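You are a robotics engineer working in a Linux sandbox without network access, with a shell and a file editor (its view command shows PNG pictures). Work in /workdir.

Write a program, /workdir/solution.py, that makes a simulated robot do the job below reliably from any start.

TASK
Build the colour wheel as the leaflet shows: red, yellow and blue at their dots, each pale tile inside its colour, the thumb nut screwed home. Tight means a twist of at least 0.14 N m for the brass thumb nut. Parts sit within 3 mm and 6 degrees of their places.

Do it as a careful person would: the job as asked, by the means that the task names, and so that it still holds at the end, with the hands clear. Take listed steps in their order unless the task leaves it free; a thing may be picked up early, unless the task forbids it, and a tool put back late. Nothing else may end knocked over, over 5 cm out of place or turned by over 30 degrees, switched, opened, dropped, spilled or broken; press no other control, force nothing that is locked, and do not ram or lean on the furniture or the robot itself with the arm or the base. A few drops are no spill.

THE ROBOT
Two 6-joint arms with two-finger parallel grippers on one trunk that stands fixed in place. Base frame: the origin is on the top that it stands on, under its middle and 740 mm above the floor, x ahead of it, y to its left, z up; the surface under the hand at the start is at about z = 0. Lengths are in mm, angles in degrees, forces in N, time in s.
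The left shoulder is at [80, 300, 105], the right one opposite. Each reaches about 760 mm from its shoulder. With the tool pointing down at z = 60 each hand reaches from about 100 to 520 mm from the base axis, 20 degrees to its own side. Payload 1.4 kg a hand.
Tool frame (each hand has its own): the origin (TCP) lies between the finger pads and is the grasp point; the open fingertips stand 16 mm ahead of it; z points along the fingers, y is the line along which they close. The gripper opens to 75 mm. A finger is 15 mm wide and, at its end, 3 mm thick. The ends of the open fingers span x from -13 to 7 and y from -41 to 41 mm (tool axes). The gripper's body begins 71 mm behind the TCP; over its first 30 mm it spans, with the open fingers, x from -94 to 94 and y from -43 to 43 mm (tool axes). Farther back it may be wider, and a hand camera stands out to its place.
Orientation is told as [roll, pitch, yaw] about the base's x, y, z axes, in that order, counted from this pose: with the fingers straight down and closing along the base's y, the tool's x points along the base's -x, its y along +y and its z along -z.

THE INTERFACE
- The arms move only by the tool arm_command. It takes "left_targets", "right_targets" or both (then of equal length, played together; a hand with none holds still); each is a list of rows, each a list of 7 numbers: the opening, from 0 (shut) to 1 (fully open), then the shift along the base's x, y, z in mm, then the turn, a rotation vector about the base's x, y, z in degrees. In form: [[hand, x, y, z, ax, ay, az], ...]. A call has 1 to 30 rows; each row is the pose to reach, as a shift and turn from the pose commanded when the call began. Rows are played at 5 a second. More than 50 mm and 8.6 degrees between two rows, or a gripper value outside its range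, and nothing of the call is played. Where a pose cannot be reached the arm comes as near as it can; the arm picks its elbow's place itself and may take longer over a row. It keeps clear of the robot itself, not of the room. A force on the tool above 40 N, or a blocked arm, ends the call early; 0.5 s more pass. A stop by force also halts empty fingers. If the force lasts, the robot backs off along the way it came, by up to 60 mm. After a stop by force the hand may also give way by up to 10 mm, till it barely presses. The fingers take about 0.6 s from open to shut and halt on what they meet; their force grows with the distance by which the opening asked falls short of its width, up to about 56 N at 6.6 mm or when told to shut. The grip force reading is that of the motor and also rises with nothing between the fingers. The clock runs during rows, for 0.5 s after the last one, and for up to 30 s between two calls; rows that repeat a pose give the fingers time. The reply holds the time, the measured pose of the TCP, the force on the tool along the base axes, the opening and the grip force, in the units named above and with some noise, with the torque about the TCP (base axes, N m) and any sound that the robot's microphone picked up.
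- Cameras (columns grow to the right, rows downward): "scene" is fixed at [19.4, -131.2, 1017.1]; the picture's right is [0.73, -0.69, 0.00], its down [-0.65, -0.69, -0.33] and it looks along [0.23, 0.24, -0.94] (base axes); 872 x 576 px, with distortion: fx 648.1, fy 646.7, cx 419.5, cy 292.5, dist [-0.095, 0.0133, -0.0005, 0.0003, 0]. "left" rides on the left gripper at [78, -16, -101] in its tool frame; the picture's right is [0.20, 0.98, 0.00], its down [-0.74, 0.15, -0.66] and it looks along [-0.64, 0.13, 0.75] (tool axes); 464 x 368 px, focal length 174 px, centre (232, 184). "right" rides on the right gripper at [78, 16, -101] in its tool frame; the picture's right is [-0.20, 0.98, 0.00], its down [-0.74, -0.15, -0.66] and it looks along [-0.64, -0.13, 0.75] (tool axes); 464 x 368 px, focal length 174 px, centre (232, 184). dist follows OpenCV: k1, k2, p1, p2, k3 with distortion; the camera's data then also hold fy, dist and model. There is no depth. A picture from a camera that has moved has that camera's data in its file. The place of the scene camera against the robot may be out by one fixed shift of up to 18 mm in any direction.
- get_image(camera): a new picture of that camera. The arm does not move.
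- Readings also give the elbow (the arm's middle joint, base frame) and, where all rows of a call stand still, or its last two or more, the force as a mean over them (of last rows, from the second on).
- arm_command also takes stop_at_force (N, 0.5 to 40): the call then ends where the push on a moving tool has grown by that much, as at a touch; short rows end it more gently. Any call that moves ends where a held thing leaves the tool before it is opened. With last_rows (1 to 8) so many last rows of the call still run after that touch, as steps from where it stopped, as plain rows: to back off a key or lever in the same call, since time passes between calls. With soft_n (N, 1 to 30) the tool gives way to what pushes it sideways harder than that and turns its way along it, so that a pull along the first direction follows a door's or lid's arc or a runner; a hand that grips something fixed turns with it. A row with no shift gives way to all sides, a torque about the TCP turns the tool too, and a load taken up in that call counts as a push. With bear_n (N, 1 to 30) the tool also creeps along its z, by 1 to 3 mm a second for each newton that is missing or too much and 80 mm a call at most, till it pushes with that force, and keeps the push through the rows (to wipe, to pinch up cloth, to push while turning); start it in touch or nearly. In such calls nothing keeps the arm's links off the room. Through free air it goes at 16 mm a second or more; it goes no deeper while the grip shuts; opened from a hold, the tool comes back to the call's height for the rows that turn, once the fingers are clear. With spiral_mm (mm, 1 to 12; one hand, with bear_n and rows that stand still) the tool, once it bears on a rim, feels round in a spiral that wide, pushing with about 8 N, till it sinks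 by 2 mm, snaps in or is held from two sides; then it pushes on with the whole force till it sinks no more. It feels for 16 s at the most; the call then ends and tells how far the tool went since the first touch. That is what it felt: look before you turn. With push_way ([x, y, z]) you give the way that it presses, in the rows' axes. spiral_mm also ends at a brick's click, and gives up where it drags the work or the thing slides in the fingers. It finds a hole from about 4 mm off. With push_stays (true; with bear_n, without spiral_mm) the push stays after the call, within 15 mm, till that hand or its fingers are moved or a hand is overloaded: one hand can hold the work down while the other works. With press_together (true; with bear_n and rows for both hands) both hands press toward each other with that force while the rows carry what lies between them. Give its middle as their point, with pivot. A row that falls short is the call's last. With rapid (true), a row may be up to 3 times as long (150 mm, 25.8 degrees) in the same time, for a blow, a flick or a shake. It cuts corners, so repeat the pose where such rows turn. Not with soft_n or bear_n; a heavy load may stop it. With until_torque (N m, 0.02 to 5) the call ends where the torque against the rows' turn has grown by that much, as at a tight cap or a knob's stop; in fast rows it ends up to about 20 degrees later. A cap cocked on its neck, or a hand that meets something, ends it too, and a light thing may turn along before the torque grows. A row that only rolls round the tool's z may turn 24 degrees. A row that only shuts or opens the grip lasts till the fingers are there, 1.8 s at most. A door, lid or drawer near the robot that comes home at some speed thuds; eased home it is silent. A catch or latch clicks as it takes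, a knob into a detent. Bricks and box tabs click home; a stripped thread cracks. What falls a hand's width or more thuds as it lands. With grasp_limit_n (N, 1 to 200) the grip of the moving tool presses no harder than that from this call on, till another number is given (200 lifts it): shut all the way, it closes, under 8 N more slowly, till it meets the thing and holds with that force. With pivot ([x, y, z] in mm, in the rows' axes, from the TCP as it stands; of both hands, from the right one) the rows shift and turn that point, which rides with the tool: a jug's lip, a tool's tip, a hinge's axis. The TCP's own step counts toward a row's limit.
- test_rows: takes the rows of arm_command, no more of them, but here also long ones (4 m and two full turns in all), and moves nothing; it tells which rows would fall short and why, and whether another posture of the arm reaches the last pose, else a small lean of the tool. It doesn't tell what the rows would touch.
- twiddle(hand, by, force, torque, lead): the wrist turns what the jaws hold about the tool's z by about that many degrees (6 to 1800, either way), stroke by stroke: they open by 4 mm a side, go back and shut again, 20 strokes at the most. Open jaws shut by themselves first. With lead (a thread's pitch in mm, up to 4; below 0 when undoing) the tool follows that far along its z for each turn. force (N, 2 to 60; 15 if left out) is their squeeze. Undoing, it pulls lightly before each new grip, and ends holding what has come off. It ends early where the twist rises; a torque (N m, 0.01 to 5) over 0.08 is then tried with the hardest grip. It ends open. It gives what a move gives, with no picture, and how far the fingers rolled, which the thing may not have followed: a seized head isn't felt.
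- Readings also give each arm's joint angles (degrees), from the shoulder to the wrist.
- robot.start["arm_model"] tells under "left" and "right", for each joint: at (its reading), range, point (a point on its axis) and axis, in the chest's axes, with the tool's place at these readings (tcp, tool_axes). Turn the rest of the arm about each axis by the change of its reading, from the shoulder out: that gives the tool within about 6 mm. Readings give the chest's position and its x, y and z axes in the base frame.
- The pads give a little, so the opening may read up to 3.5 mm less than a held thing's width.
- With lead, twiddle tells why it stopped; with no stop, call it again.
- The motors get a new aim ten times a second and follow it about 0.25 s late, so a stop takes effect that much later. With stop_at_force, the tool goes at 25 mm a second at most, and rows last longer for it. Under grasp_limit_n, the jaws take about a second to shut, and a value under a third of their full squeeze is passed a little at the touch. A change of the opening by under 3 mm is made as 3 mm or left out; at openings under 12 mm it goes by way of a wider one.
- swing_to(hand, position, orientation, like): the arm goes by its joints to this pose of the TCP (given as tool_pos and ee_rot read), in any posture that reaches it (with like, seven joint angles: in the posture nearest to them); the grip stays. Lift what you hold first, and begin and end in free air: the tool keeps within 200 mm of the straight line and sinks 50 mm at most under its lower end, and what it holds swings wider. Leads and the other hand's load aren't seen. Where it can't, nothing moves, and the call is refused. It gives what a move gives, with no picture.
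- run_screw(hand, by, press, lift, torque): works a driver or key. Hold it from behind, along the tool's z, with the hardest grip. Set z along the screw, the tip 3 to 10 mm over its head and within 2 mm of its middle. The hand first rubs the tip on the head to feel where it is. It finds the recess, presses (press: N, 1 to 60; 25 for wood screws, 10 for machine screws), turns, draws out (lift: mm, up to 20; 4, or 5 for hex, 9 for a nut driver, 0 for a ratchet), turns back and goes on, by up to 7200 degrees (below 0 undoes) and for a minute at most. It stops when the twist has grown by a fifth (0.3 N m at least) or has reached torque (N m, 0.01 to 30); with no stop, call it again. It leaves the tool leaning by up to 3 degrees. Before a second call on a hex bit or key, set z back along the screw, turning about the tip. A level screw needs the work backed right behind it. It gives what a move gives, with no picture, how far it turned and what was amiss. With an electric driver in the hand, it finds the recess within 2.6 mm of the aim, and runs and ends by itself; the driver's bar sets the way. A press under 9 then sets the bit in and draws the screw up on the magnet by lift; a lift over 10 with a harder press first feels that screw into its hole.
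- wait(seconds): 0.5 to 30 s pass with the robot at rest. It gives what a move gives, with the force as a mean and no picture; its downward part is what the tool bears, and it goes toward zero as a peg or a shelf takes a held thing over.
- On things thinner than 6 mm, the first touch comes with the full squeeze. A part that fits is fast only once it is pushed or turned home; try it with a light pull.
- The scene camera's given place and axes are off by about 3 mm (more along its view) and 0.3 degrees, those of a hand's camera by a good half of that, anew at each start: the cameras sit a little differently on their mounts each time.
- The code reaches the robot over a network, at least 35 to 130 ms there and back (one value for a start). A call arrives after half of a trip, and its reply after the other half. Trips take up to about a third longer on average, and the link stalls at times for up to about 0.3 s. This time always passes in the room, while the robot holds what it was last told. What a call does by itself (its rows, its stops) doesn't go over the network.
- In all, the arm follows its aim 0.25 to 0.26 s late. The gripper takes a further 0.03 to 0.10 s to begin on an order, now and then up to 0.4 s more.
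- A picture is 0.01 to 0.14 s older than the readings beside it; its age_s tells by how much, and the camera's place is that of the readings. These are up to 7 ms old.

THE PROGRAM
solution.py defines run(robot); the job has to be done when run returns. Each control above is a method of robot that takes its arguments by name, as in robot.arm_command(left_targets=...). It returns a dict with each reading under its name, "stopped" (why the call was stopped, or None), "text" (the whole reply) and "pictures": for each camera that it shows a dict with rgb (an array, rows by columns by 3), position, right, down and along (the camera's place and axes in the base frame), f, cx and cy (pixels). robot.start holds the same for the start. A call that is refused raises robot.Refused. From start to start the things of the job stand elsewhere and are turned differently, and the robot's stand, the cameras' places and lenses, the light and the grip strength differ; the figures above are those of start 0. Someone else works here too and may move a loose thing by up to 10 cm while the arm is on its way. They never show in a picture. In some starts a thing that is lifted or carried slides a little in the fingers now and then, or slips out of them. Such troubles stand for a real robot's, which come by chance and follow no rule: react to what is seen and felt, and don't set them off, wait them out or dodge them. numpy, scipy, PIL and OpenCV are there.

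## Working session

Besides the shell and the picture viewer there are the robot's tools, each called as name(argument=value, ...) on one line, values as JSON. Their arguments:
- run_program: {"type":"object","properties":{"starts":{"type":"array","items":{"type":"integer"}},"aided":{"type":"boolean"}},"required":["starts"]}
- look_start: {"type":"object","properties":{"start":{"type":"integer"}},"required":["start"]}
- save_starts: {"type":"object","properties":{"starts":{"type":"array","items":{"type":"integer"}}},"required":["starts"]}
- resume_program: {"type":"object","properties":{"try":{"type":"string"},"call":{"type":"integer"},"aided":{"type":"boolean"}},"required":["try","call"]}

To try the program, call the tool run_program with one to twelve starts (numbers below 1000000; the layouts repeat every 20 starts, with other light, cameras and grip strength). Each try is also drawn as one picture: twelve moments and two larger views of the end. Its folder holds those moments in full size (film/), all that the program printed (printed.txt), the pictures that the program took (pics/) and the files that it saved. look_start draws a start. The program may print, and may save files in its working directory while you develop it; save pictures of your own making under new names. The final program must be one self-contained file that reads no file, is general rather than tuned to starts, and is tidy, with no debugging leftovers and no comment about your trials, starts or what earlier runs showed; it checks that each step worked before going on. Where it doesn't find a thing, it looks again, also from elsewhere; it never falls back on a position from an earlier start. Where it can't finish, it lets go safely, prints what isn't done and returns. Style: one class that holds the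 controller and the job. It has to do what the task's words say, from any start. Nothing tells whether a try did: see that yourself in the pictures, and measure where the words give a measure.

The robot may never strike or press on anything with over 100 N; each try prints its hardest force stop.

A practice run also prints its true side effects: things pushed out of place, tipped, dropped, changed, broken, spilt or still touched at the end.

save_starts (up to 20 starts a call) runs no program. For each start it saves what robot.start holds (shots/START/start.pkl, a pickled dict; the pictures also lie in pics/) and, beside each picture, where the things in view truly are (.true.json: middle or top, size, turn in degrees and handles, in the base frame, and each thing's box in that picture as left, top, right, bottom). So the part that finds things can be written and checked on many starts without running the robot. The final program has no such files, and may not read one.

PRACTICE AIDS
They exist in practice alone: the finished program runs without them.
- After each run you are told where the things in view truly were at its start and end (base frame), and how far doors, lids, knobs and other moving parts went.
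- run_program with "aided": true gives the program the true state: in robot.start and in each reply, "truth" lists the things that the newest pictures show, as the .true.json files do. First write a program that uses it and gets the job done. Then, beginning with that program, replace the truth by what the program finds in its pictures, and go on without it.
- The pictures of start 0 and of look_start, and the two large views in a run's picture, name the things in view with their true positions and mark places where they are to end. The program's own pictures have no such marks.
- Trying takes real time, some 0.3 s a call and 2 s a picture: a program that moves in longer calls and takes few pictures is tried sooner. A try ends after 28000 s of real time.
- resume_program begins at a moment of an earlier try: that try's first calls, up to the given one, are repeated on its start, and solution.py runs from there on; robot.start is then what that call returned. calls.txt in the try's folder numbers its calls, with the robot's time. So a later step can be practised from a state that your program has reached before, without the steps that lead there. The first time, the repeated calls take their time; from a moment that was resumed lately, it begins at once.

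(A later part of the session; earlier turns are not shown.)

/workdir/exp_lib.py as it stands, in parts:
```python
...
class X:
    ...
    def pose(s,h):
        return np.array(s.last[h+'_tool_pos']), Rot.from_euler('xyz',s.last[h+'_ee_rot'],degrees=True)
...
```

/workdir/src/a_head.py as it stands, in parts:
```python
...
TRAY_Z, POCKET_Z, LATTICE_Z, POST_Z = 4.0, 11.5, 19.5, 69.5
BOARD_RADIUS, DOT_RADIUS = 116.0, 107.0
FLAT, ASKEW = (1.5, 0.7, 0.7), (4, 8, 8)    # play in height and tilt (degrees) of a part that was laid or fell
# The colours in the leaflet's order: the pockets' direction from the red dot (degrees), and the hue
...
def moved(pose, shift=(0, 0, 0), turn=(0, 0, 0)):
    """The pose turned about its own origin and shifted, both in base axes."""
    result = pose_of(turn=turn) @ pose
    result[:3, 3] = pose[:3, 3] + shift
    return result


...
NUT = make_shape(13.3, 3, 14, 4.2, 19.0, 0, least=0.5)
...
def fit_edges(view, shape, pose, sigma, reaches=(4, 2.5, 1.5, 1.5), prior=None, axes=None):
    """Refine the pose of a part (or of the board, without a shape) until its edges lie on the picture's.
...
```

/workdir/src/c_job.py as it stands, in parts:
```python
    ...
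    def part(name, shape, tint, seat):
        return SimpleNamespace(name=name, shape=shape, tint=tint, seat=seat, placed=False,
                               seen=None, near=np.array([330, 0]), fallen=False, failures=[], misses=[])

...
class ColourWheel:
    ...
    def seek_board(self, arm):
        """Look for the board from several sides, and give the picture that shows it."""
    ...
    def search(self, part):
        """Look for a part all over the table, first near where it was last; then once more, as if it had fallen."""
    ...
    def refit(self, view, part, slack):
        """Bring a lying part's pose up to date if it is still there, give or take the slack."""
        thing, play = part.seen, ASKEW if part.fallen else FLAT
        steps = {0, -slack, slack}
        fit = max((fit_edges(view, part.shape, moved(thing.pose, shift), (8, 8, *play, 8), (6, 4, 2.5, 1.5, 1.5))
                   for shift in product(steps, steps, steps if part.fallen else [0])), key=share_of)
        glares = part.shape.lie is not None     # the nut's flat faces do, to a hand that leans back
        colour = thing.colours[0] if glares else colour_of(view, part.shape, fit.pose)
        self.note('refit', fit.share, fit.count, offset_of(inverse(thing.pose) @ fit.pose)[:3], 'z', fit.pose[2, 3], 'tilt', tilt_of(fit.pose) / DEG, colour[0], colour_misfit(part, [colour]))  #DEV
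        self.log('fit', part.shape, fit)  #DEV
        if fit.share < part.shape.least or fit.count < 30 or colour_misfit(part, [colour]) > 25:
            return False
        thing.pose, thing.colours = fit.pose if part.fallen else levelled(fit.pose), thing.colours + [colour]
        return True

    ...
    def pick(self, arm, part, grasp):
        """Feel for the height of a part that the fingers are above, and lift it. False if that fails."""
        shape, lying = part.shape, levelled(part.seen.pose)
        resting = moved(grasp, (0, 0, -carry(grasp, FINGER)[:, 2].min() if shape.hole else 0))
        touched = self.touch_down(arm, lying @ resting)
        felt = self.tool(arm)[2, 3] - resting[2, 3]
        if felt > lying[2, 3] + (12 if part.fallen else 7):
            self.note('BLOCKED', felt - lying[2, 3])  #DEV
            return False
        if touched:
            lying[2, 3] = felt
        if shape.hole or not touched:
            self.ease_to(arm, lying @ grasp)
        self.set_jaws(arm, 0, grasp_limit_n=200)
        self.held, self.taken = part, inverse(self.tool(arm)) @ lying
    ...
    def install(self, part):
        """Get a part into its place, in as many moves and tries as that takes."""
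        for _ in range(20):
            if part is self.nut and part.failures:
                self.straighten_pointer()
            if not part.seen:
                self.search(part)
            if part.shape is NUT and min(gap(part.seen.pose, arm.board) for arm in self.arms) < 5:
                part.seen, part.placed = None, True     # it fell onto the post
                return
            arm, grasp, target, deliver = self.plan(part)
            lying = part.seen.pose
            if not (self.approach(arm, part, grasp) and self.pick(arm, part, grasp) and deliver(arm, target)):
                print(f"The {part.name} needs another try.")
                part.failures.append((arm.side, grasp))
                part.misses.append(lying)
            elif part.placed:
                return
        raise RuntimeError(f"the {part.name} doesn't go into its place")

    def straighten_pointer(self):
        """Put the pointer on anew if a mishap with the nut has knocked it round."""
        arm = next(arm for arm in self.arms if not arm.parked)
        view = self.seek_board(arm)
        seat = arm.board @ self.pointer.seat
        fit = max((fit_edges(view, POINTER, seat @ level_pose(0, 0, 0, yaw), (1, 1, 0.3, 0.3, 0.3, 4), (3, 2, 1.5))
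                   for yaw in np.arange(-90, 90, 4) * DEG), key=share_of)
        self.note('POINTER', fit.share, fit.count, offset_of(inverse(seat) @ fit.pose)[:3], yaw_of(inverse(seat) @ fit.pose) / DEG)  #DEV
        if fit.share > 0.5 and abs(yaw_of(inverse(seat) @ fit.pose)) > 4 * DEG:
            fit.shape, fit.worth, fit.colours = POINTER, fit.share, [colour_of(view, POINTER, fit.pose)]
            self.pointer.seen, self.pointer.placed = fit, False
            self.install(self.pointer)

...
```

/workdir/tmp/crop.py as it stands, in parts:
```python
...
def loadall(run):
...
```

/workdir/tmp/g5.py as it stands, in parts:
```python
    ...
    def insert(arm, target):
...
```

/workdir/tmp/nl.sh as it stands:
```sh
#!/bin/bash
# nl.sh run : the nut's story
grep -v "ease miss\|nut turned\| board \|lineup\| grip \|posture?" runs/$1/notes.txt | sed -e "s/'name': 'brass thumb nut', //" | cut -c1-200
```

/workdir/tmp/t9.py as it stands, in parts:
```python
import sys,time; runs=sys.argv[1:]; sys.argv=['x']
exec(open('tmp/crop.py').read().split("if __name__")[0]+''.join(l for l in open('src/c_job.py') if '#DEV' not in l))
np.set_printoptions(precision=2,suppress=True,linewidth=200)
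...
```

```bash
cd /workdir && tmp/nl.sh 036_start520 | awk '/PLAN thumb|PLAN pointer/{f=1} f' | grep -v "fallen?" | head -120
```

```text
 908.1 c393 p128 PLAN pointer right cost 4.36 yaw 180.00 lean 0.00 relay True [190.00 -10.00]
 921.5 c397 p129 refit 0.84 117 [-1.35 -1.50 -1.99] z 0.89 tilt 0.57 [29.91 0.20 0.30 0.00] 0.00
 925.2 c399 p130 refit 0.86 117 [-0.68 0.33 -0.54] z 0.35 tilt 0.26 [30.16 0.12 0.27 0.00] 0.00
 932.1 c402 p130 shut 24.80 touched True z 2.69 seen 0.35 off [-0.82 0.12 -0.04]
 943.6 c408 p131 PLAN pointer left cost 0.76 yaw 0.00 lean 0.00 relay False [373.33 116.37]
 957.3 c412 p132 refit 0.88 116 [6.01 4.60 1.05] z 0.13 tilt 0.82 [24.54 0.14 0.44 0.00] 5.28
 963.7 c415 p133 refit 0.83 117 [-0.39 -0.05 0.67] z 0.79 tilt 0.54 [354.31 0.05 0.35 0.00] 0.61
 966.6 c417 p134 refit 0.83 115 [-0.99 -0.33 -0.02] z 0.77 tilt 0.38 [324.51 0.06 0.31 0.00] 0.01
 969.5 c419 p135 refit 0.78 113 [-0.64 0.83 -0.44] z 0.33 tilt 0.27 [16.98 0.06 0.34 0.00] 0.35
 976.3 c422 p135 shut 24.80 touched True z 1.96 seen 0.33 off [-0.05 0.30 -0.88]
 995.8 c430 p138 SLIPPED pointer 26.00 [-0.45 -0.20 14.88 0.01 0.20 0.07]
1000.0 c431 p138 LOWERED pointer [-0.04 0.46 -1.46 -0.09 0.30 0.07]
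1002.9 c434 p139 seated pointer 0.72 117 [0.39 0.53 -0.27 0.04 0.13 -0.05] 0.01 
1002.9 c434 p139 CHECKPOINT before thumb nut
1002.9 c434 p139 PLAN thumb nut right cost 3.94 yaw -90.00 lean 0.00 relay True [210.00 0.00]
1018.2 c437 p140 refit 0.75 73 [-2.23 3.83 0.24] z 3.22 tilt 0.99 [43.09 0.73 0.69 0.00] 0.28
1022.0 c439 p141 refit 0.83 76 [0.19 -0.89 0.39] z 3.61 tilt 0.31 [41.20 0.73 0.61 0.00] 0.28
1028.9 c442 p141 shut 26.60 touched True z 2.33 seen 3.61 off [0.86 0.52 0.81]
1030.5 c444 p142 SIDES [0.77 0.46] NUT
1048.7 c449 p142 PLAN thumb nut left cost 0.32 yaw 135.00 lean 0.00 relay False [371.98 115.50]
1065.3 c453 p143 refit 0.71 73 [7.07 -1.14 1.06] z 2.04 tilt 0.16 [42.30 0.76 0.48 0.00] 0.03
1071.7 c456 p144 refit 0.82 73 [-0.22 0.29 -0.50] z 1.54 tilt 0.17 [43.41 0.77 0.38 0.00] 0.04
1078.6 c459 p144 shut 26.30 touched True z 1.26 seen 1.54 off [-0.17 1.13 -0.01]
1080.0 c461 p145 SIDES [0.75 0.46] NUT
1080.0 c461 p145 ARRIVED {'centre': [207.0, 0.0, 29.0], 'size': [28.0, 28.0, 14.0], 'yaw': -34.0, 'tilt': 1, 'foot_top_z': [22.0, 37.0]}
1082.8 c462 p145 DROP 1 [209.88 1.67 81.83] 15.58
1085.2 c464 p145 LOST thumb nut 0.00 [215.58 2.19 61.71]
1088.0 c466 p145 CHECKPOINT dropped
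1088.0 c466 p145 SEEK BOARD
1091.4 c468 p146 POINTER 0.70 111 [0.91 0.31 -0.01] -0.18
1091.4 c468 p146 SEARCH thumb nut
1094.8 c470 p147   saw thumb nut 0.84 [251.80 -9.14 1.63] -0.00 [43.55 0.77 0.37 0.00] 0.04 
1108.8 c476 p150 EXAMINED OVERTURNED [254.28 -9.25 5.23] true dz -1.6 tilt 180 at [255.0, -9.0, 7.0] yaw -154.0
1108.8 c476 p150 PLAN to turn right OVERTURNED 0.09 [317.03 -211.47] -40.00
1124.3 c480 p151 refit 0.76 113 [1.04 5.79 -7.44] z -2.18 tilt 2.02 [42.06 0.73 0.51 0.00] 0.31
1128.4 c482 p152 refit 0.56 112 [0.66 0.02 1.37] z -0.79 tilt 2.40 [42.06 0.73 0.51 0.00] 0.31
1135.2 c485 p152 shut 26.60 touched True z 0.47 seen -0.79 off [-0.13 -0.08 0.80]
1137.0 c487 p153 SIDES [0.42 0.81] OVERTURNED
1146.3 c491 p153 SEEK BOARD
1150.8 c493 p154 POINTER 0.53 79 [-0.87 0.53 0.05] 3.42
1150.8 c493 p154 PLAN turn right OVERTURNED 0.25 79.86
1154.8 c495 p155 refit 0.82 103 [-0.62 0.55 -0.40] z 2.60 tilt 0.06 [42.06 0.73 0.51 0.00] 0.31
1158.6 c497 p156 refit 0.80 106 [1.35 0.81 2.86] z 5.46 tilt 0.11 [42.06 0.73 0.51 0.00] 0.31
1165.5 c500 p156 shut 26.60 touched True z 5.56 seen 5.46 off [0.28 0.58 0.53]
1177.2 c506 p157 SEEK BOARD
1181.5 c508 p158 POINTER 0.51 84 [-0.80 3.03 0.29] -0.78
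1181.5 c508 p158 PLAN turn right ON_EDGE 0.26 79.86
1185.2 c510 p159 refit 0.83 105 [-0.24 -5.04 0.58] z 6.04 tilt 0.14 [42.06 0.73 0.51 0.00] 0.31
1188.8 c512 p160 refit 0.76 104 [0.28 0.71 1.31] z 7.35 tilt 0.06 [42.06 0.73 0.51 0.00] 0.31
1195.8 c515 p160 shut 26.60 touched True z 5.44 seen 7.35 off [0.34 -0.15 1.69]
1210.0 c522 p161 SEEK BOARD
1214.2 c524 p162 POINTER 0.58 84 [-1.00 1.11 0.13] 4.35
1214.2 c524 p162 PLAN pointer left cost 0.91 yaw 0.00 lean 0.00 relay False [373.22 116.51]
1223.3 c527 p163 refit 0.72 116 [3.60 -0.84 -2.98] z 40.27 tilt 2.37 [28.05 0.15 0.29 0.00] 0.00
1229.9 c530 p164 refit 0.80 117 [0.69 -0.25 -0.84] z 39.43 tilt 0.47 [10.18 0.06 0.25 0.00] 0.00
1239.9 c534 p164 shut 24.80 touched False z 39.43 seen 39.43 off [0.83 -0.64 2.23]
1253.9 c540 p166 SLIPPED pointer 26.00 [1.06 0.58 17.15 0.17 -0.45 -0.04]
1258.1 c541 p166 LOWERED pointer [1.90 -0.06 -3.63 0.07 -0.25 -0.23]
1260.9 c544 p167 seated pointer 0.68 117 [-0.29 -0.03 -0.33 0.06 0.10 -0.02] 0.00 
1260.9 c544 p167 PLAN thumb nut right cost 3.91 yaw 30.00 lean 0.00 relay True [210.00 0.00]
1276.2 c548 p168 refit 0.77 75 [-2.76 1.53 -2.82] z 4.53 tilt 0.16 [43.07 0.76 0.36 0.00] 0.09
1279.9 c550 p169 refit 0.80 75 [0.80 0.04 -1.66] z 2.87 tilt 0.23 [41.93 0.82 0.28 0.00] 0.19
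1286.8 c553 p169 shut 26.60 touched True z 3.40 seen 2.87 off [0.01 -1.38 0.81]
1288.4 c555 p170 SIDES [0.87 0.51] NUT
1297.9 c559 p170 SEEK BOARD
1302.3 c561 p171 POINTER 0.62 84 [-1.24 -0.87 -0.05] 12.49
1302.3 c561 p171 PLAN pointer left cost 0.97 yaw 0.00 lean 0.00 relay False [372.55 115.98]
1311.7 c564 p172 refit 0.43 117 [1.27 -0.87 -0.86] z 42.15 tilt 1.64 [38.65 0.41 0.57 0.00] 19.76
1311.7 c564 p172 MOVED pointer
1311.7 c564 p172 SEARCH pointer
1345.6 c582 p181   saw thumb nut 0.85 [206.89 -1.64 4.38] -0.00 [43.44 0.73 0.56 0.00] 1.33 
1456.9 c632 p201 PLAN pointer left cost 40.24 yaw 180.00 lean 0.00 relay True [160.00 40.00]
1464.6 c634 p202 refit 0.79 116 [-0.73 1.23 2.47] z 37.63 tilt 0.83 [22.26 0.11 0.26 0.00] 0.00
1468.1 c636 p203 refit 0.80 117 [1.17 -0.56 1.73] z 39.37 tilt 1.43 [24.00 0.15 0.29 0.00] 0.00
1478.1 c640 p203 shut 24.80 touched False z 39.37 seen 39.37 off [0.55 -0.36 1.27]
1491.1 c646 p204 PLAN pointer left cost 0.74 yaw 180.00 lean 0.00 relay False [372.55 115.98]
1493.5 c648 p205 refit 0.83 116 [-0.13 0.96 0.36] z 0.22 tilt 0.86 [24.65 0.11 0.39 0.00] 2.14
1497.2 c650 p206 refit 0.77 116 [0.70 -0.42 -0.32] z -0.10 tilt 0.57 [277.06 0.05 0.34 0.00] 0.42
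1504.3 c653 p206 shut 24.80 touched True z 1.63 seen -0.10 off [-0.21 -1.02 1.28]
1523.8 c661 p209 SLIPPED pointer 26.00 [0.31 -0.39 17.79 -0.14 0.10 0.15]
1528.0 c662 p209 LOWERED pointer [0.37 -0.00 -1.29 -0.04 -0.20 0.06]
1530.8 c665 p210 seated pointer 0.68 117 [0.20 0.44 -0.30 0.05 0.10 0.14] 0.00 
1530.8 c665 p210 PLAN thumb nut left cost 0.33 yaw 15.00 lean 0.00 relay False [372.15 115.87]
1537.8 c667 p211 refit 0.83 75 [-0.06 -2.57 -0.67] z 3.71 tilt 0.71 [42.73 0.78 0.46 0.00] 0.01
1541.3 c669 p212 refit 0.81 75 [1.23 0.52 -1.21] z 2.50 tilt 0.33 [41.19 0.78 0.37 0.00] 0.01
1548.2 c672 p212 shut 26.60 touched True z 1.34 seen 2.50 off [1.04 -0.14 0.22]
1549.6 c674 p213 SIDES [0.81 0.51] NUT
1549.6 c674 p213 ARRIVED {'centre': [209.0, 0.0, 29.0], 'size': [28.0, 28.0, 14.0], 'yaw': -142.0, 'tilt': 2, 'foot_top_z': [22.0, 37.0]}
1554.6 c675 p213 DROP 2 [234.67 18.13 80.23] 10.97
1557.0 c677 p213 LOST thumb nut 0.00 [237.09 13.26 59.39]
1559.8 c679 p213 CHECKPOINT dropped
1559.8 c679 p213 SEEK BOARD
1563.8 c681 p214 POINTER 0.66 121 [0.74 0.12 -0.04] 0.21
1563.8 c681 p214 SEARCH thumb nut
1566.9 c683 p215   saw thumb nut 0.75 [247.17 -17.56 2.63] 0.00 [41.69 0.75 0.38 0.00] 0.11 
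1582.3 c689 p218 EXAMINED OVERTURNED [248.90 -18.89 3.93] true dz -2.6 tilt 180 at [251.0, -18.0, 7.0] yaw -97.0
1582.3 c689 p218 PLAN to turn right OVERTURNED 0.09 [317.03 -211.47] -40.00
1598.4 c693 p219 refit 0.70 113 [0.94 7.12 -8.16] z -4.15 tilt 0.52 [42.08 0.73 0.53 0.00] 0.36
1602.6 c695 p220 refit 0.62 112 [1.95 -0.82 3.28] z -0.87 tilt 1.88 [42.08 0.73 0.53 0.00] 0.36
1605.5 c697 p221 refit 0.54 112 [-0.58 -0.10 -1.02] z -1.91 tilt 0.97 [42.08 0.73 0.53 0.00] 0.36
1612.3 c700 p221 shut 26.60 touched True z 0.67 seen -1.91 off [-0.29 0.12 -0.79]
1613.9 c702 p222 SIDES [0.48 0.81] OVERTURNED
1623.5 c706 p222 SEEK BOARD
1628.0 c708 p223 POINTER 0.61 80 [-1.13 0.19 0.06] -9.59
1628.0 c708 p223 PLAN pointer left cost 3.91 yaw 0.00 lean 0.00 relay False [373.82 117.27]
1637.3 c711 p224 refit 0.40 114 [-12.58 -7.20 0.27] z 43.26 tilt 2.15 [22.76 0.14 0.47 0.00] 7.85
1637.3 c711 p224 MOVED pointer
1637.3 c711 p224 SEARCH pointer
1782.3 c779 p253 PLAN pointer left cost 43.70 yaw 180.00 lean 10.00 relay True [200.00 30.00]
1790.3 c781 p254 refit 0.73 113 [-5.51 2.60 4.47] z 34.04 tilt 2.30 [0.92 0.06 0.24 0.00] 0.00
1796.8 c784 p255 refit 0.81 108 [6.05 0.04 6.78] z 40.60 tilt 3.09 [351.23 0.08 0.23 0.00] 0.00
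1799.8 c786 p256 refit 0.86 114 [0.37 -0.11 0.70] z 41.31 tilt 3.03 [3.06 0.11 0.26 0.00] 0.00
1809.7 c790 p256 shut 24.80 touched False z 41.31 seen 41.31 off [-0.26 -0.53 1.76]
1820.6 c796 p257 PLAN pointer left cost 0.75 yaw 180.00 lean 0.00 relay False [373.82 117.27]
1823.1 c798 p258 refit 0.85 117 [-1.13 -1.06 -2.48] z -2.03 tilt 0.32 [20.93 0.10 0.33 0.00] 0.18
1826.9 c800 p259 refit 0.91 117 [0.65 0.68 0.14] z -1.89 tilt 0.21 [19.41 0.10 0.29 0.00] 0.00
1834.0 c803 p259 shut 24.80 touched True z 1.42 seen -1.89 off [0.90 -0.09 0.46]
1851.4 c811 p262 SLIPPED pointer 26.00 [0.02 -0.01 16.52 0.06 0.11 0.14]
1855.6 c812 p262 LOWERED pointer [0.14 0.33 -1.28 0.15 0.21 0.04]
1858.4 c815 p263 seated pointer 0.62 117 [0.12 0.55 -0.28 0.05 0.15 -0.08] 0.05 
```

```bash
cd /workdir && tmp/nl.sh 036_start513 | awk '/PLAN thumb/{f=1} f' | grep -v "fallen?" | head -190 | cut -c1-170
```

```text
 726.3 c324 p111 PLAN thumb nut right cost 0.26 yaw -90.00 lean 0.00 relay False [343.73 0.65]
 731.5 c326 p112 refit 0.87 75 [0.74 -0.86 0.38] z 2.83 tilt 0.48 [45.60 0.69 0.80 0.00] 1.26
 735.2 c328 p113 refit 0.83 75 [0.01 2.10 1.37] z 4.20 tilt 0.38 [42.88 0.71 0.70 0.00] 0.58
 744.7 c332 p113 shut 26.90 touched True z 1.12 seen 4.20 off [0.94 -0.19 0.87]
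 746.3 c334 p114 SIDES [0.79 0.40] NUT
 746.3 c334 p114 ARRIVED {'centre': [450.0, -377.0, 32.0], 'size': [28.0, 28.0, 14.0], 'yaw': 89.0, 'tilt': 1, 'foot_top_z': [25.0, 39.0]}
 752.2 c335 p114 DROP 1 [405.07 -216.29 75.18] 18.13
 754.7 c337 p114 LOST thumb nut 0.00 [408.13 -210.96 56.25]
 757.5 c339 p114 CHECKPOINT dropped
 757.5 c339 p114 SEEK BOARD
 761.1 c341 p115 POINTER 0.77 145 [-0.09 -0.49 -0.09] -0.39
 761.1 c341 p115 SEARCH thumb nut
 764.5 c343 p116   saw thumb nut 0.59 [416.27 -176.13 4.06] 0.00 [37.88 0.79 0.63 0.00] 0.28 
 778.4 c349 p119 EXAMINED ON_EDGE [417.39 -173.25 2.42] true dz -0.1 tilt 134 at [420.0, -172.0, 15.0] yaw 79.0
 778.4 c349 p119 PLAN to turn right ON_EDGE 0.10 [317.49 -315.53] -90.00
 783.6 c351 p120 refit 0.61 102 [8.83 0.08 -6.08] z -3.11 tilt 10.55 [38.63 0.78 0.53 0.00] 0.18
 787.3 c353 p121 refit 0.49 99 [0.36 -0.55 5.64] z 2.38 tilt 12.43 [38.63 0.78 0.53 0.00] 0.18
 790.1 c354 p121 BLOCKED 13.29
 790.1 c354 p121 SEEK BOARD
 796.1 c356 p122 POINTER 0.78 144 [0.31 -0.57 -0.08] -0.40
 796.1 c356 p122 PLAN to turn right ON_EDGE 0.46 [317.49 -315.53] 80.00
 801.5 c358 p123 refit 0.56 105 [10.16 2.62 -17.09] z -21.82 tilt 5.94 [38.63 0.78 0.53 0.00] 0.18
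 801.5 c359 p124 refit 0.58 104 [1.16 -0.50 -2.57] z -24.50 tilt 7.00 [38.63 0.78 0.53 0.00] 0.18
 801.5 c360 p125 refit 0.57 104 [0.38 -0.10 -0.03] z -24.58 tilt 5.50 [38.63 0.78 0.53 0.00] 0.18
 801.5 c361 p126 refit 0.45 104 [3.11 -2.60 -5.74] z -30.64 tilt 6.31 [38.63 0.78 0.53 0.00] 0.18
 801.5 c361 p126 NO APPROACH
 801.5 c361 p126 SEEK BOARD
 807.1 c363 p127 POINTER 0.71 145 [-0.45 -0.40 -0.05] -0.33
 807.1 c363 p127 PLAN to turn right ON_EDGE 3.08 [317.49 -315.53] -90.00
 812.3 c365 p128 refit 0.54 96 [-14.22 6.97 -1.32] z -24.42 tilt 1.25 [38.63 0.78 0.53 0.00] 0.18
 818.8 c368 p129 refit 0.46 101 [-9.19 2.10 -2.49] z -26.71 tilt 16.43 [38.63 0.78 0.53 0.00] 0.18
 821.6 c369 p129 BLOCKED 25.26
 821.6 c369 p129 SEEK BOARD
 827.0 c371 p130 POINTER 0.73 144 [0.30 -0.54 -0.08] -0.31
 827.0 c371 p130 PLAN to turn right ON_EDGE 6.08 [317.49 -315.53] -90.00
 832.5 c373 p131 refit 0.64 96 [-8.69 -0.10 1.84] z -22.40 tilt 3.20 [38.63 0.78 0.53 0.00] 0.18
 838.9 c376 p132 refit 0.53 93 [2.18 -2.09 1.81] z -20.51 tilt 3.60 [38.63 0.78 0.53 0.00] 0.18
 841.9 c378 p133 refit 0.48 94 [0.91 -0.47 0.21] z -20.27 tilt 3.18 [38.63 0.78 0.53 0.00] 0.18
 844.7 c379 p133 BLOCKED 20.88
 844.7 c379 p133 SEEK BOARD
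 849.5 c381 p134 POINTER 0.77 129 [0.21 -0.50 -0.13] -0.33
 849.5 c381 p134 PLAN to turn right ON_EDGE 9.09 [317.49 -315.53] -90.00
 854.7 c383 p135 refit 0.62 96 [0.30 -0.62 -8.82] z -29.31 tilt 5.73 [38.63 0.78 0.53 0.00] 0.18
 858.6 c385 p136 refit 0.58 97 [0.69 -0.23 3.12] z -26.15 tilt 2.33 [38.63 0.78 0.53 0.00] 0.18
 861.5 c386 p136 BLOCKED 25.94
 861.5 c386 p136 SEEK BOARD
 866.9 c388 p137 POINTER 0.71 139 [-0.07 -0.50 -0.08] -0.22
 866.9 c388 p137 PLAN to turn right ON_EDGE 12.09 [317.49 -315.53] -90.00
 872.6 c390 p138 refit 0.65 91 [-8.62 1.57 -3.20] z -29.45 tilt 9.50 [38.63 0.78 0.53 0.00] 0.18
 879.1 c393 p139 refit 0.43 91 [2.51 0.03 3.78] z -25.32 tilt 11.70 [38.63 0.78 0.53 0.00] 0.18
 881.9 c394 p139 BLOCKED 29.34
 881.9 c394 p139 SEEK BOARD
 886.9 c396 p140 POINTER 0.77 127 [0.56 -0.54 -0.11] -0.31
 886.9 c396 p140 PLAN to turn right ON_EDGE 12.42 [317.49 -315.53] -90.00
 892.8 c398 p141 refit 0.51 84 [0.80 -0.61 13.18] z -16.34 tilt 3.89 [38.63 0.78 0.53 0.00] 0.18
 896.0 c400 p142 refit 0.32 84 [6.91 -1.74 5.77] z -11.06 tilt 7.75 [38.63 0.78 0.53 0.00] 0.18
 898.9 c402 p143 refit 0.45 89 [-3.27 -1.89 3.49] z -12.74 tilt 17.31 [38.63 0.78 0.53 0.00] 0.18
 901.7 c404 p144 refit 0.56 89 [-2.57 -2.04 5.05] z -11.22 tilt 19.13 [38.63 0.78 0.53 0.00] 0.18
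 904.5 c405 p144 BLOCKED 12.80
 904.5 c405 p144 SEEK BOARD
 909.7 c407 p145 POINTER 0.77 135 [-0.11 -0.51 -0.06] -0.42
 909.7 c407 p145 PLAN to turn right ON_EDGE 15.18 [317.49 -315.53] -90.00
 915.4 c409 p146 refit 0.50 102 [5.75 1.68 10.52] z -3.12 tilt 20.75 [38.63 0.78 0.53 0.00] 0.18
 921.5 c412 p147 refit 0.55 102 [1.39 -0.91 0.18] z -3.45 tilt 19.39 [38.63 0.78 0.53 0.00] 0.18
 928.7 c415 p147 shut 4.50 touched True z 1.63 seen -3.45 off [0.16 -4.31 -1.04]
 928.7 c415 p147 LOST thumb nut 4.50 [417.67 -180.43 1.71]
 931.5 c417 p147 SEEK BOARD
 936.5 c419 p148 POINTER 0.75 129 [-0.45 -0.04 -0.05] -0.90
 936.5 c419 p148 SEARCH thumb nut
 964.6 c429 p153 EXAMINED OVERTURNED [370.37 -134.13 -2.49] true dz 4.1 tilt 180 at [370.0, -134.0, 7.0] yaw 148.0
 964.6 c429 p153 PLAN to turn right OVERTURNED 0.07 [317.49 -315.53] -30.00
 972.8 c431 p154 refit 0.84 112 [0.48 -1.56 -1.24] z -3.77 tilt 3.67 [40.87 0.76 0.51 0.00] 0.09
 976.4 c433 p155 refit 0.68 112 [-1.87 1.80 2.61] z -1.27 tilt 4.97 [40.87 0.76 0.51 0.00] 0.09
 983.2 c436 p155 shut 16.00 touched True z 10.24 seen -1.27 off [-1.03 0.03 0.71]
 983.2 c436 p155 LOST thumb nut 16.00 [369.77 -133.24 10.24]
 985.9 c438 p155 SEEK BOARD
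 990.4 c440 p156 POINTER 0.73 139 [-0.86 0.07 -0.02] -0.86
 990.4 c440 p156 SEARCH thumb nut
1013.1 c448 p160 EXAMINED OVERTURNED [368.89 -133.99 -0.75] true None
1013.1 c448 p160 PLAN to turn right OVERTURNED 0.08 [317.49 -315.53] -30.00
1019.9 c450 p161 refit 0.71 112 [-0.66 0.49 2.83] z 2.06 tilt 3.87 [41.06 0.75 0.51 0.00] 0.10
1023.4 c452 p162 refit 0.67 109 [0.11 -2.06 1.65] z 3.69 tilt 3.94 [41.06 0.75 0.51 0.00] 0.10
1026.3 c454 p163 refit 0.58 113 [-0.26 1.38 -1.80] z 1.89 tilt 6.79 [41.06 0.75 0.51 0.00] 0.10
1033.1 c457 p163 shut 16.00 touched True z 11.77 seen 1.89 off [2.05 1.10 1.29]
1033.1 c457 p163 LOST thumb nut 16.00 [365.81 -134.85 11.78]
1035.9 c459 p163 SEEK BOARD
1040.1 c461 p164 POINTER 0.76 136 [-0.93 0.02 0.03] -0.91
1040.1 c461 p164 SEARCH thumb nut
1062.8 c469 p168 EXAMINED NUT [363.97 -131.09 -3.18] true dz -1.8 tilt 180 at [364.0, -132.0, 7.0] yaw 129.0
1062.8 c469 p168 PLAN thumb nut right cost 3.79 yaw -30.00 lean 0.00 relay True [180.00 20.00]
1069.9 c471 p169 refit 0.74 78 [0.10 0.18 -1.67] z -4.85 tilt 12.64 [41.35 0.77 0.42 0.00] 0.03
1073.6 c473 p170 refit 0.67 79 [-1.65 1.64 -0.23] z -4.56 tilt 18.80 [42.06 0.79 0.32 0.00] 0.02
1076.4 c474 p170 BLOCKED 18.49
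1076.4 c474 p170 SEEK BOARD
1082.0 c476 p171 POINTER 0.79 140 [-0.50 -0.03 -0.04] -0.85
1082.0 c476 p171 PLAN thumb nut right cost 3.79 yaw 75.00 lean 0.00 relay True [180.00 20.00]
1086.5 c478 p172 refit 0.62 78 [6.70 2.76 -8.24] z -13.55 tilt 18.33 [40.93 0.85 0.28 0.00] 0.55
1090.4 c480 p173 refit 0.60 78 [-4.47 -3.83 6.03] z -6.79 tilt 11.96 [41.92 0.87 0.21 0.00] 1.02
1097.2 c483 p173 shut 26.20 touched True z 3.38 seen -6.79 off [1.34 1.23 1.29]
1098.7 c485 p174 SIDES [0.52 0.69] NUT
1110.5 c489 p174 SEEK BOARD
1114.7 c491 p175 POINTER 0.76 136 [-0.14 -0.15 -0.04] -0.86
1114.7 c491 p175 PLAN to turn left OVERTURNED 0.07 [323.74 261.05] -30.00
1125.5 c494 p176 refit 0.87 110 [7.40 2.63 -1.90] z 2.10 tilt 0.06 [42.03 0.75 0.52 0.00] 0.12
1131.8 c497 p177 refit 0.80 113 [-0.11 -0.84 -0.57] z 1.52 tilt 0.24 [42.03 0.75 0.52 0.00] 0.12
1138.6 c500 p177 shut 26.20 touched True z 1.25 seen 1.52 off [0.34 1.16 0.17]
1140.1 c502 p178 SIDES [0.39 0.77] OVERTURNED
1150.3 c506 p178 SEEK BOARD
1156.9 c508 p179 POINTER 0.62 123 [0.09 -0.40 -0.07] -1.11
1156.9 c508 p179 PLAN turn left OVERTURNED 0.16 60.02
1163.1 c510 p180 refit 0.81 108 [-1.60 2.17 0.72] z 2.87 tilt 0.06 [42.03 0.75 0.52 0.00] 0.12
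1166.6 c512 p181 refit 0.79 107 [-1.24 -0.76 1.23] z 4.10 tilt 0.32 [42.03 0.75 0.52 0.00] 0.12
1173.4 c515 p181 shut 26.90 touched True z 4.50 seen 4.10 off [0.99 -0.25 -0.13]
1184.6 c521 p182 SEEK BOARD
1189.0 c523 p183 POINTER 0.61 106 [0.41 -0.47 -0.02] -1.10
1189.0 c523 p183 PLAN turn left ON_EDGE 0.15 60.02
1195.0 c525 p184 refit 0.88 104 [0.63 -0.98 -1.12] z 2.99 tilt 0.77 [42.03 0.75 0.52 0.00] 0.12
1198.7 c527 p185 refit 0.86 104 [-0.80 -0.41 -0.72] z 2.27 tilt 0.81 [42.03 0.75 0.52 0.00] 0.12
1205.7 c530 p185 shut 26.20 touched True z 4.15 seen 2.27 off [1.08 -1.08 1.08]
1216.9 c536 p186 SEEK BOARD
1221.5 c538 p187 POINTER 0.66 107 [0.22 -0.47 -0.05] -1.08
1221.5 c538 p187 PLAN thumb nut left cost 0.19 yaw -150.00 lean 0.00 relay False [345.87 2.36]
1226.5 c540 p188 refit 0.81 75 [-5.43 -1.35 0.81] z 3.07 tilt 0.32 [43.48 0.73 0.79 0.00] 0.32
1230.0 c542 p189 refit 0.83 75 [-1.22 0.07 0.71] z 3.78 tilt 0.37 [42.88 0.73 0.64 0.00] 0.30
1236.8 c545 p189 shut 26.20 touched True z 3.50 seen 3.78 off [0.09 0.23 -0.32]
1238.3 c547 p190 SIDES [0.76 0.43] NUT
1238.3 c547 p190 ARRIVED {'centre': [319.0, 253.0, 37.0], 'size': [28.0, 28.0, 14.0], 'yaw': -134.0, 'tilt': 1, 'foot_top_z': [29.0, 44.0]}
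1241.0 c548 p190 DROP 2 [321.08 233.44 77.74] 7.82
1243.5 c550 p190 LOST thumb nut 0.00 [319.73 230.87 56.86]
1246.2 c552 p190 CHECKPOINT dropped
1246.2 c552 p190 SEEK BOARD
1250.4 c554 p191 POINTER 0.67 114 [-0.04 -0.57 -0.06] -1.07
1250.4 c554 p191 SEARCH thumb nut
1253.9 c556 p192   saw thumb nut 0.87 [298.92 196.12 4.31] -0.00 [52.53 0.65 1.00 0.00] 1.50 
1266.9 c562 p195 EXAMINED OVERTURNED [298.30 193.40 5.99] true dz -0.3 tilt 180 at [300.0, 195.0, 11.0] yaw 87.0
1266.9 c562 p195 PLAN to turn left OVERTURNED 0.07 [323.74 261.05] 10.00
1274.6 c564 p196 refit 0.81 113 [1.46 -0.99 -3.27] z 2.68 tilt 1.07 [41.80 0.74 0.57 0.00] 0.16
1278.5 c566 p197 refit 0.73 113 [-0.29 1.15 0.63] z 3.33 tilt 1.69 [41.80 0.74 0.57 0.00] 0.16
1285.2 c569 p197 shut 26.20 touched True z 3.67 seen 3.33 off [0.02 -0.48 -0.28]
1286.8 c571 p198 SIDES [0.59 0.90] OVERTURNED
1295.3 c575 p198 SEEK BOARD
1299.7 c577 p199 POINTER 0.66 112 [-0.20 -0.14 -0.08] -0.98
1299.7 c577 p199 PLAN turn left OVERTURNED 0.16 -79.83
1303.5 c579 p200 refit 0.88 108 [-1.29 0.26 0.26] z 3.04 tilt 0.04 [41.80 0.74 0.57 0.00] 0.16
1307.2 c581 p201 refit 0.89 106 [1.28 -0.65 1.23] z 4.28 tilt 0.05 [41.80 0.74 0.57 0.00] 0.16
1314.0 c584 p201 shut 26.90 touched True z 5.53 seen 4.28 off [0.36 -0.41 0.11]
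1325.7 c590 p202 SEEK BOARD
1330.4 c592 p203 POINTER 0.66 117 [0.03 -0.43 -0.06] -1.12
1330.4 c592 p203 PLAN turn left ON_EDGE 0.15 -79.83
1334.0 c594 p204 refit 0.89 104 [-1.15 7.92 0.09] z 4.37 tilt 0.08 [41.80 0.74 0.57 0.00] 0.16
1340.3 c597 p205 refit 0.77 104 [1.53 0.72 -1.85] z 2.52 tilt 0.46 [41.80 0.74 0.57 0.00] 0.16
1347.3 c600 p205 shut 26.20 touched True z 5.26 seen 2.52 off [1.14 0.66 1.23]
1358.7 c606 p206 FAIL the thumb nut doesn't go into its place
1363.3 c607 p206 END real 1426.60
```

```bash
cd /workdir && cat tmp/crop.py | head -40; ls runs/036_start520 | head; ls runs/036_start520/pics | sed -n 160,172p
```

```text
"""crop.py run : crops round the true nut in every picture"""
import sys,pickle,glob
exec(open('src/a_head.py').read()+open('src/b_arm.py').read())
def loadall(run):
    ev,st,hist=pickle.load(open(f'runs/{run}/log.pkl','rb'))
    files=sorted(f for f in glob.glob(f'runs/{run}/pics/*.png') if 'scene' not in f and not f.split('/')[-1].startswith('000_'))
    views=[e for e in ev if e[0]=='view']
    files=files[-len(views):]; hist=hist[-len(views):]
    out=[]
    for e,f,T in zip(views,files,hist):
        T=T or []; T=T.get('things',[]) if isinstance(T,dict) else T
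        t=next((t for t in T if 'nut' in t['name']),None)
        rgb=cv2.imread(f)[...,::-1].copy()
        out.append(SimpleNamespace(n=e[1],side=e[2],rgb=rgb,t=t,tool=e[5],width=e[6],view=make_view(dict(e[3],rgb=rgb),e[4],e[5],e[6]+1,e[3]['white']),fits=[x[2:] for x in ev if x[0]=='fit' and x[1]==e[1]]))
    return out
if __name__=='__main__':
    V=loadall(sys.argv[1]); ims=[]
    N=[int(a) for a in sys.argv[2:] if a[0]!='-']
    for v in V:
        if v.t is None or (N and v.n not in N): continue
        u=project(v.view,np.array(v.t['centre'],float)); h=32
        im=cv2.getRectSubPix(v.rgb,(2*h,2*h),tuple(map(float,u))); s=160/(2*h) if not N else 320/(2*h)
        im=cv2.resize(im,None,fx=s,fy=s,interpolation=cv2.INTER_CUBIC)
        if '-m' in sys.argv:
            for f in v.fits:
                if f[0]:
                    P=project(v.view,carry(f[1],part_edges(globals()[f[0]],carry(inverse(f[1]),v.view.pose[:3,3]))[0]))
                    for p in (P-u+h)*s-.5: cv2.circle(im,tuple(np.round(p*8).astype(int)),9,(0,255,255),-1,cv2.LINE_AA,3)
        cv2.putText(im,f"{v.n} t{v.t['tilt']}",(3,14),0,.5,(255,0,0),1); ims.append(im)
    cols=8 if not N else 4
    ims+=[ims[0]*0]*(-len(ims)%cols)
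    cv2.imwrite('tmp/a.png',np.vstack([np.hstack(ims[k:k+cols]) for k in range(0,len(ims),cols)])[...,::-1])
calls.txt
film
film.png
log.pkl
notes.txt
pics
printed.txt
solution.py
134_right.png
144_left.json
144_left.png
148_left.json
148_left.png
150_left.json
150_left.png
154_left.json
154_left.png
157_left.json
157_left.png
160_left.json
160_left.png
```

```bash
cd /workdir && cat > tmp/pv.py <<'EOF'
import sys
sys.path.insert(0,'tmp')
exec(open('tmp/crop.py').read().split("if __name__")[0])
V=loadall(sys.argv[1]); N=[int(a) for a in sys.argv[2:]]
ims=[cv2.resize(v.rgb,None,fx=1.5,fy=1.5,interpolation=cv2.INTER_CUBIC) for v in V if v.n in N]
ims+=[ims[0]*0]*(-len(ims)%2)
cv2.imwrite('tmp/a.png',np.vstack([np.hstack(ims[k:k+2]) for k in range(0,len(ims),2)])[...,::-1])
EOF
python3 tmp/pv.py 036_start520 162 171 172 223
```

```text
(no output)
```

View /workdir/tmp/a.png

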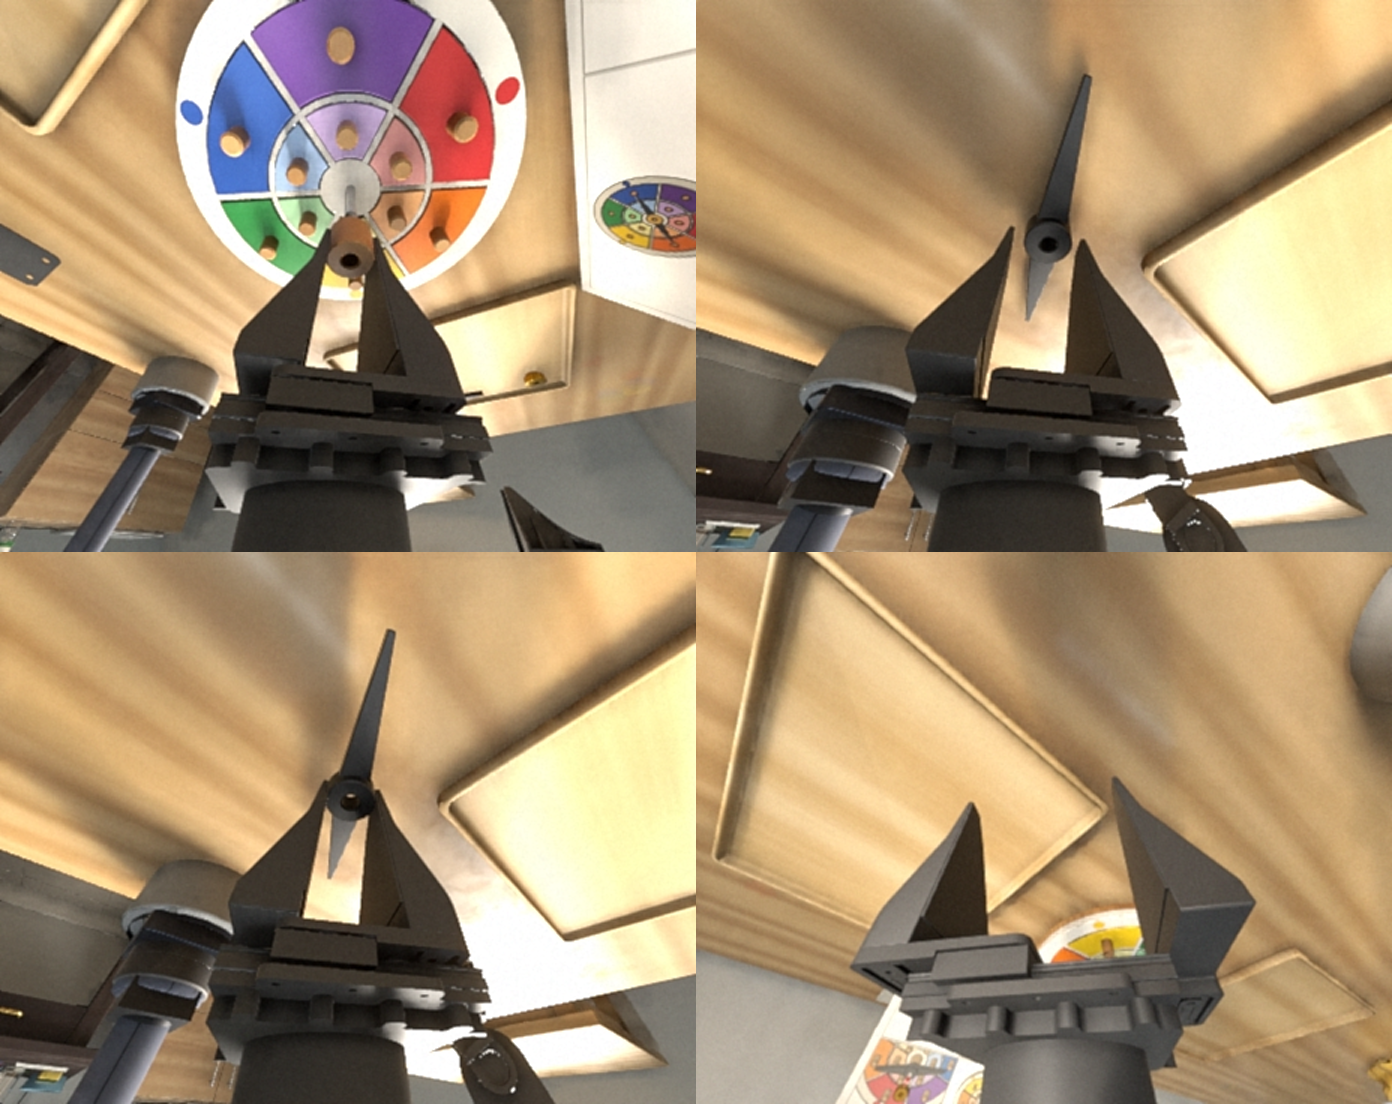

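```bash
cd /workdir && ls runs/036_start520/pics/*.png | wc -l; ls runs/036_start520/pics/*.png | tail -50 | tr '\n' ' '; grep -n "get_image" runs/036_start520/calls.txt | wc -l; tail -3 runs/036_start520/notes.txt | cut -c1-200
```

```text
342
runs/036_start520/pics/844_left.png runs/036_start520/pics/847_left.png runs/036_start520/pics/849_left.png runs/036_start520/pics/855_left.png runs/036_start520/pics/862_left.png runs/036_start520/pics/864_left.png runs/036_start520/pics/869_left.png runs/036_start520/pics/871_left.png runs/036_start520/pics/873_left.png runs/036_start520/pics/879_left.png runs/036_start520/pics/882_right.png runs/036_start520/pics/884_right.png runs/036_start520/pics/886_right.png runs/036_start520/pics/891_right.png runs/036_start520/pics/897_right.png runs/036_start520/pics/900_left.png runs/036_start520/pics/902_left.png runs/036_start520/pics/909_left.png runs/036_start520/pics/911_left.png runs/036_start520/pics/917_left.png runs/036_start520/pics/920_right.png runs/036_start520/pics/922_right.png runs/036_start520/pics/927_right.png runs/036_start520/pics/934_right.png runs/036_start520/pics/937_left.png runs/036_start520/pics/939_left.png runs/036_start520/pics/941_left.png runs/036_start520/pics/943_left.png runs/036_start520/pics/945_left.png runs/036_start520/pics/947_left.png runs/036_start520/pics/950_left.png runs/036_start520/pics/952_left.png runs/036_start520/pics/954_left.png runs/036_start520/pics/956_left.png runs/036_start520/pics/958_left.png runs/036_start520/pics/961_right.png runs/036_start520/pics/963_right.png runs/036_start520/pics/966_left.png runs/036_start520/pics/968_left.png runs/036_start520/pics/971_right.png runs/036_start520/pics/974_left.png runs/036_start520/pics/977_right.png runs/036_start520/pics/979_right.png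 runs/036_start520/pics/982_left.png runs/036_start520/pics/984_left.png runs/036_start520/pics/987_right.png runs/036_start520/pics/990_left.png runs/036_start520/pics/993_right.png runs/036_start520/pics/995_right.png runs/036_start520/pics/997_right.png 339
2567.8 c1122 p339 board 0.99 161 [372.33 116.29 19.95] [0.14 0.09 0.73]
2567.8 c1122 p339 NUT seen 0.77 75 [-0.27 0.16 0.20]
2572.0 c1123 p339 END real 2592.14
```

```bash
cd /workdir && sed -i "s|files=sorted(f for f in glob.glob(f'runs/{run}/pics/\*.png') if 'scene' not in f and not f.split('/')\[-1\].startswith('000_'))|files=sorted((f for f in glob.glob(f'runs/{run}/pics/*.png') if 'scene' not in f and not f.split('/')[-1].startswith('000_')),key=lambda f:int(f.split('/')[-1].split('_')[0]))|" tmp/crop.py && python3 tmp/pv.py 036_start520 162 171 172 223
```

```text
(no output)
```

View /workdir/tmp/a.png

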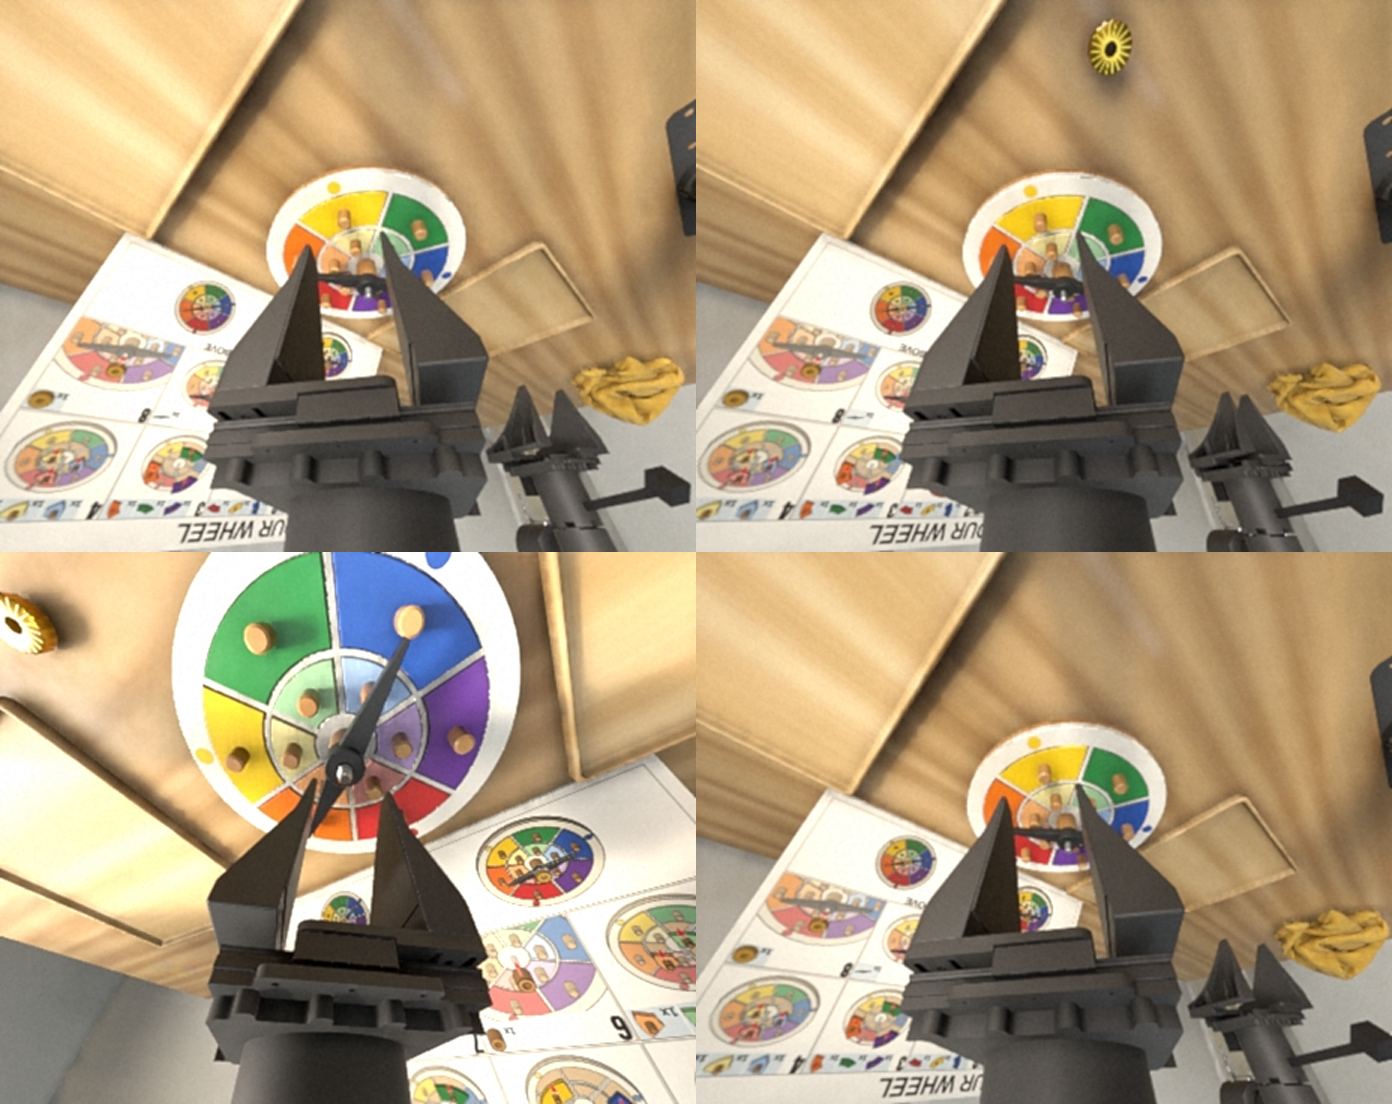

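```bash
cd /workdir && cp -r src src_v7 && python3 - <<'EOF'
s=open('src/c_job.py').read()
old=s[s.index("        steps = {0, -slack, slack}\n"):s.index("        glares = part.shape.lie")]
new='''        steps = {0, -slack, slack}
        fits = [fit_edges(view, part.shape, moved(thing.pose, shift), (8, 8, *play, 8), (6, 4, 2.5, 1.5, 1.5))
                for shift in product(steps, steps, steps if part.fallen else [0])]
        fit = max((fit for fit in fits if fit.pose[2, 3] > LOWEST), key=share_of, default=None)
        if fit is None:
            return False
'''
s=s.replace(old,new)
s=s.replace("        if felt > lying[2, 3] + (12 if part.fallen else 7):","        if felt > max(0, lying[2, 3]) + (12 if part.fallen else 7):")
old=s[s.index("        for _ in range(20):\n            if part is self.nut and part.failures:"):s.index("            if not part.seen:\n                self.search(part)\n            if part.shape is NUT and min")]
new='''        for _ in range(30):
            if part.shape is NUT and part.failures and not part.fallen:
                self.straighten_pointer()
'''
s=s.replace(old,new)
s=s.replace("        arm = next(arm for arm in self.arms if not arm.parked)\n        view = self.seek_board(arm)","        arm = self.arms[int(self.arms[0].board[1, 3] < 0)]\n        view = self.seek_board(arm)")
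open('src/c_job.py','w').write(s)
a=open('src/a_head.py').read()
a=a.replace("BOARD_RADIUS, DOT_RADIUS = 116.0, 107.0\n","LOWEST = -9.0                               # a part on the table is never seen lower than this\nBOARD_RADIUS, DOT_RADIUS = 116.0, 107.0\n")
open('src/a_head.py','w').write(a)
EOF
diff src_v7/c_job.py src/c_job.py; grep -h " refit " runs/0{15,17,18,26,36}_*/notes.txt 2>/dev/null | grep -o " z -\?[0-9.]*" | awk '{print $2}' | sort -n | awk '{a[NR]=$1} END{print NR; for(i=1;i<=60;i+=3) printf "%s ", a[i]; print ""}'
```

```text
535,536c535,539
<         fit = max((fit_edges(view, part.shape, moved(thing.pose, shift), (8, 8, *play, 8), (6, 4, 2.5, 1.5, 1.5))
<                    for shift in product(steps, steps, steps if part.fallen else [0])), key=share_of)
---
>         fits = [fit_edges(view, part.shape, moved(thing.pose, shift), (8, 8, *play, 8), (6, 4, 2.5, 1.5, 1.5))
>                 for shift in product(steps, steps, steps if part.fallen else [0])]
>         fit = max((fit for fit in fits if fit.pose[2, 3] > LOWEST), key=share_of, default=None)
>         if fit is None:
>             return False
577c580
<         if felt > lying[2, 3] + (12 if part.fallen else 7):
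---
>         if felt > max(0, lying[2, 3]) + (12 if part.fallen else 7):
834,835c837,838
<         for _ in range(20):
<             if part is self.nut and part.failures:
---
>         for _ in range(30):
>             if part.shape is NUT and part.failures and not part.fallen:
854c857
<         arm = next(arm for arm in self.arms if not arm.parked)
---
>         arm = self.arms[int(self.arms[0].board[1, 3] < 0)]
1170
-37.95 -29.31 -26.10 -25.10 -24.42 -21.49 -20.51 -18.62 -14.79 -12.63 -11.41 -11.06 -7.99 -5.53 -4.85 -4.15 -3.97 -3.47 -3.20 -3.12 
```

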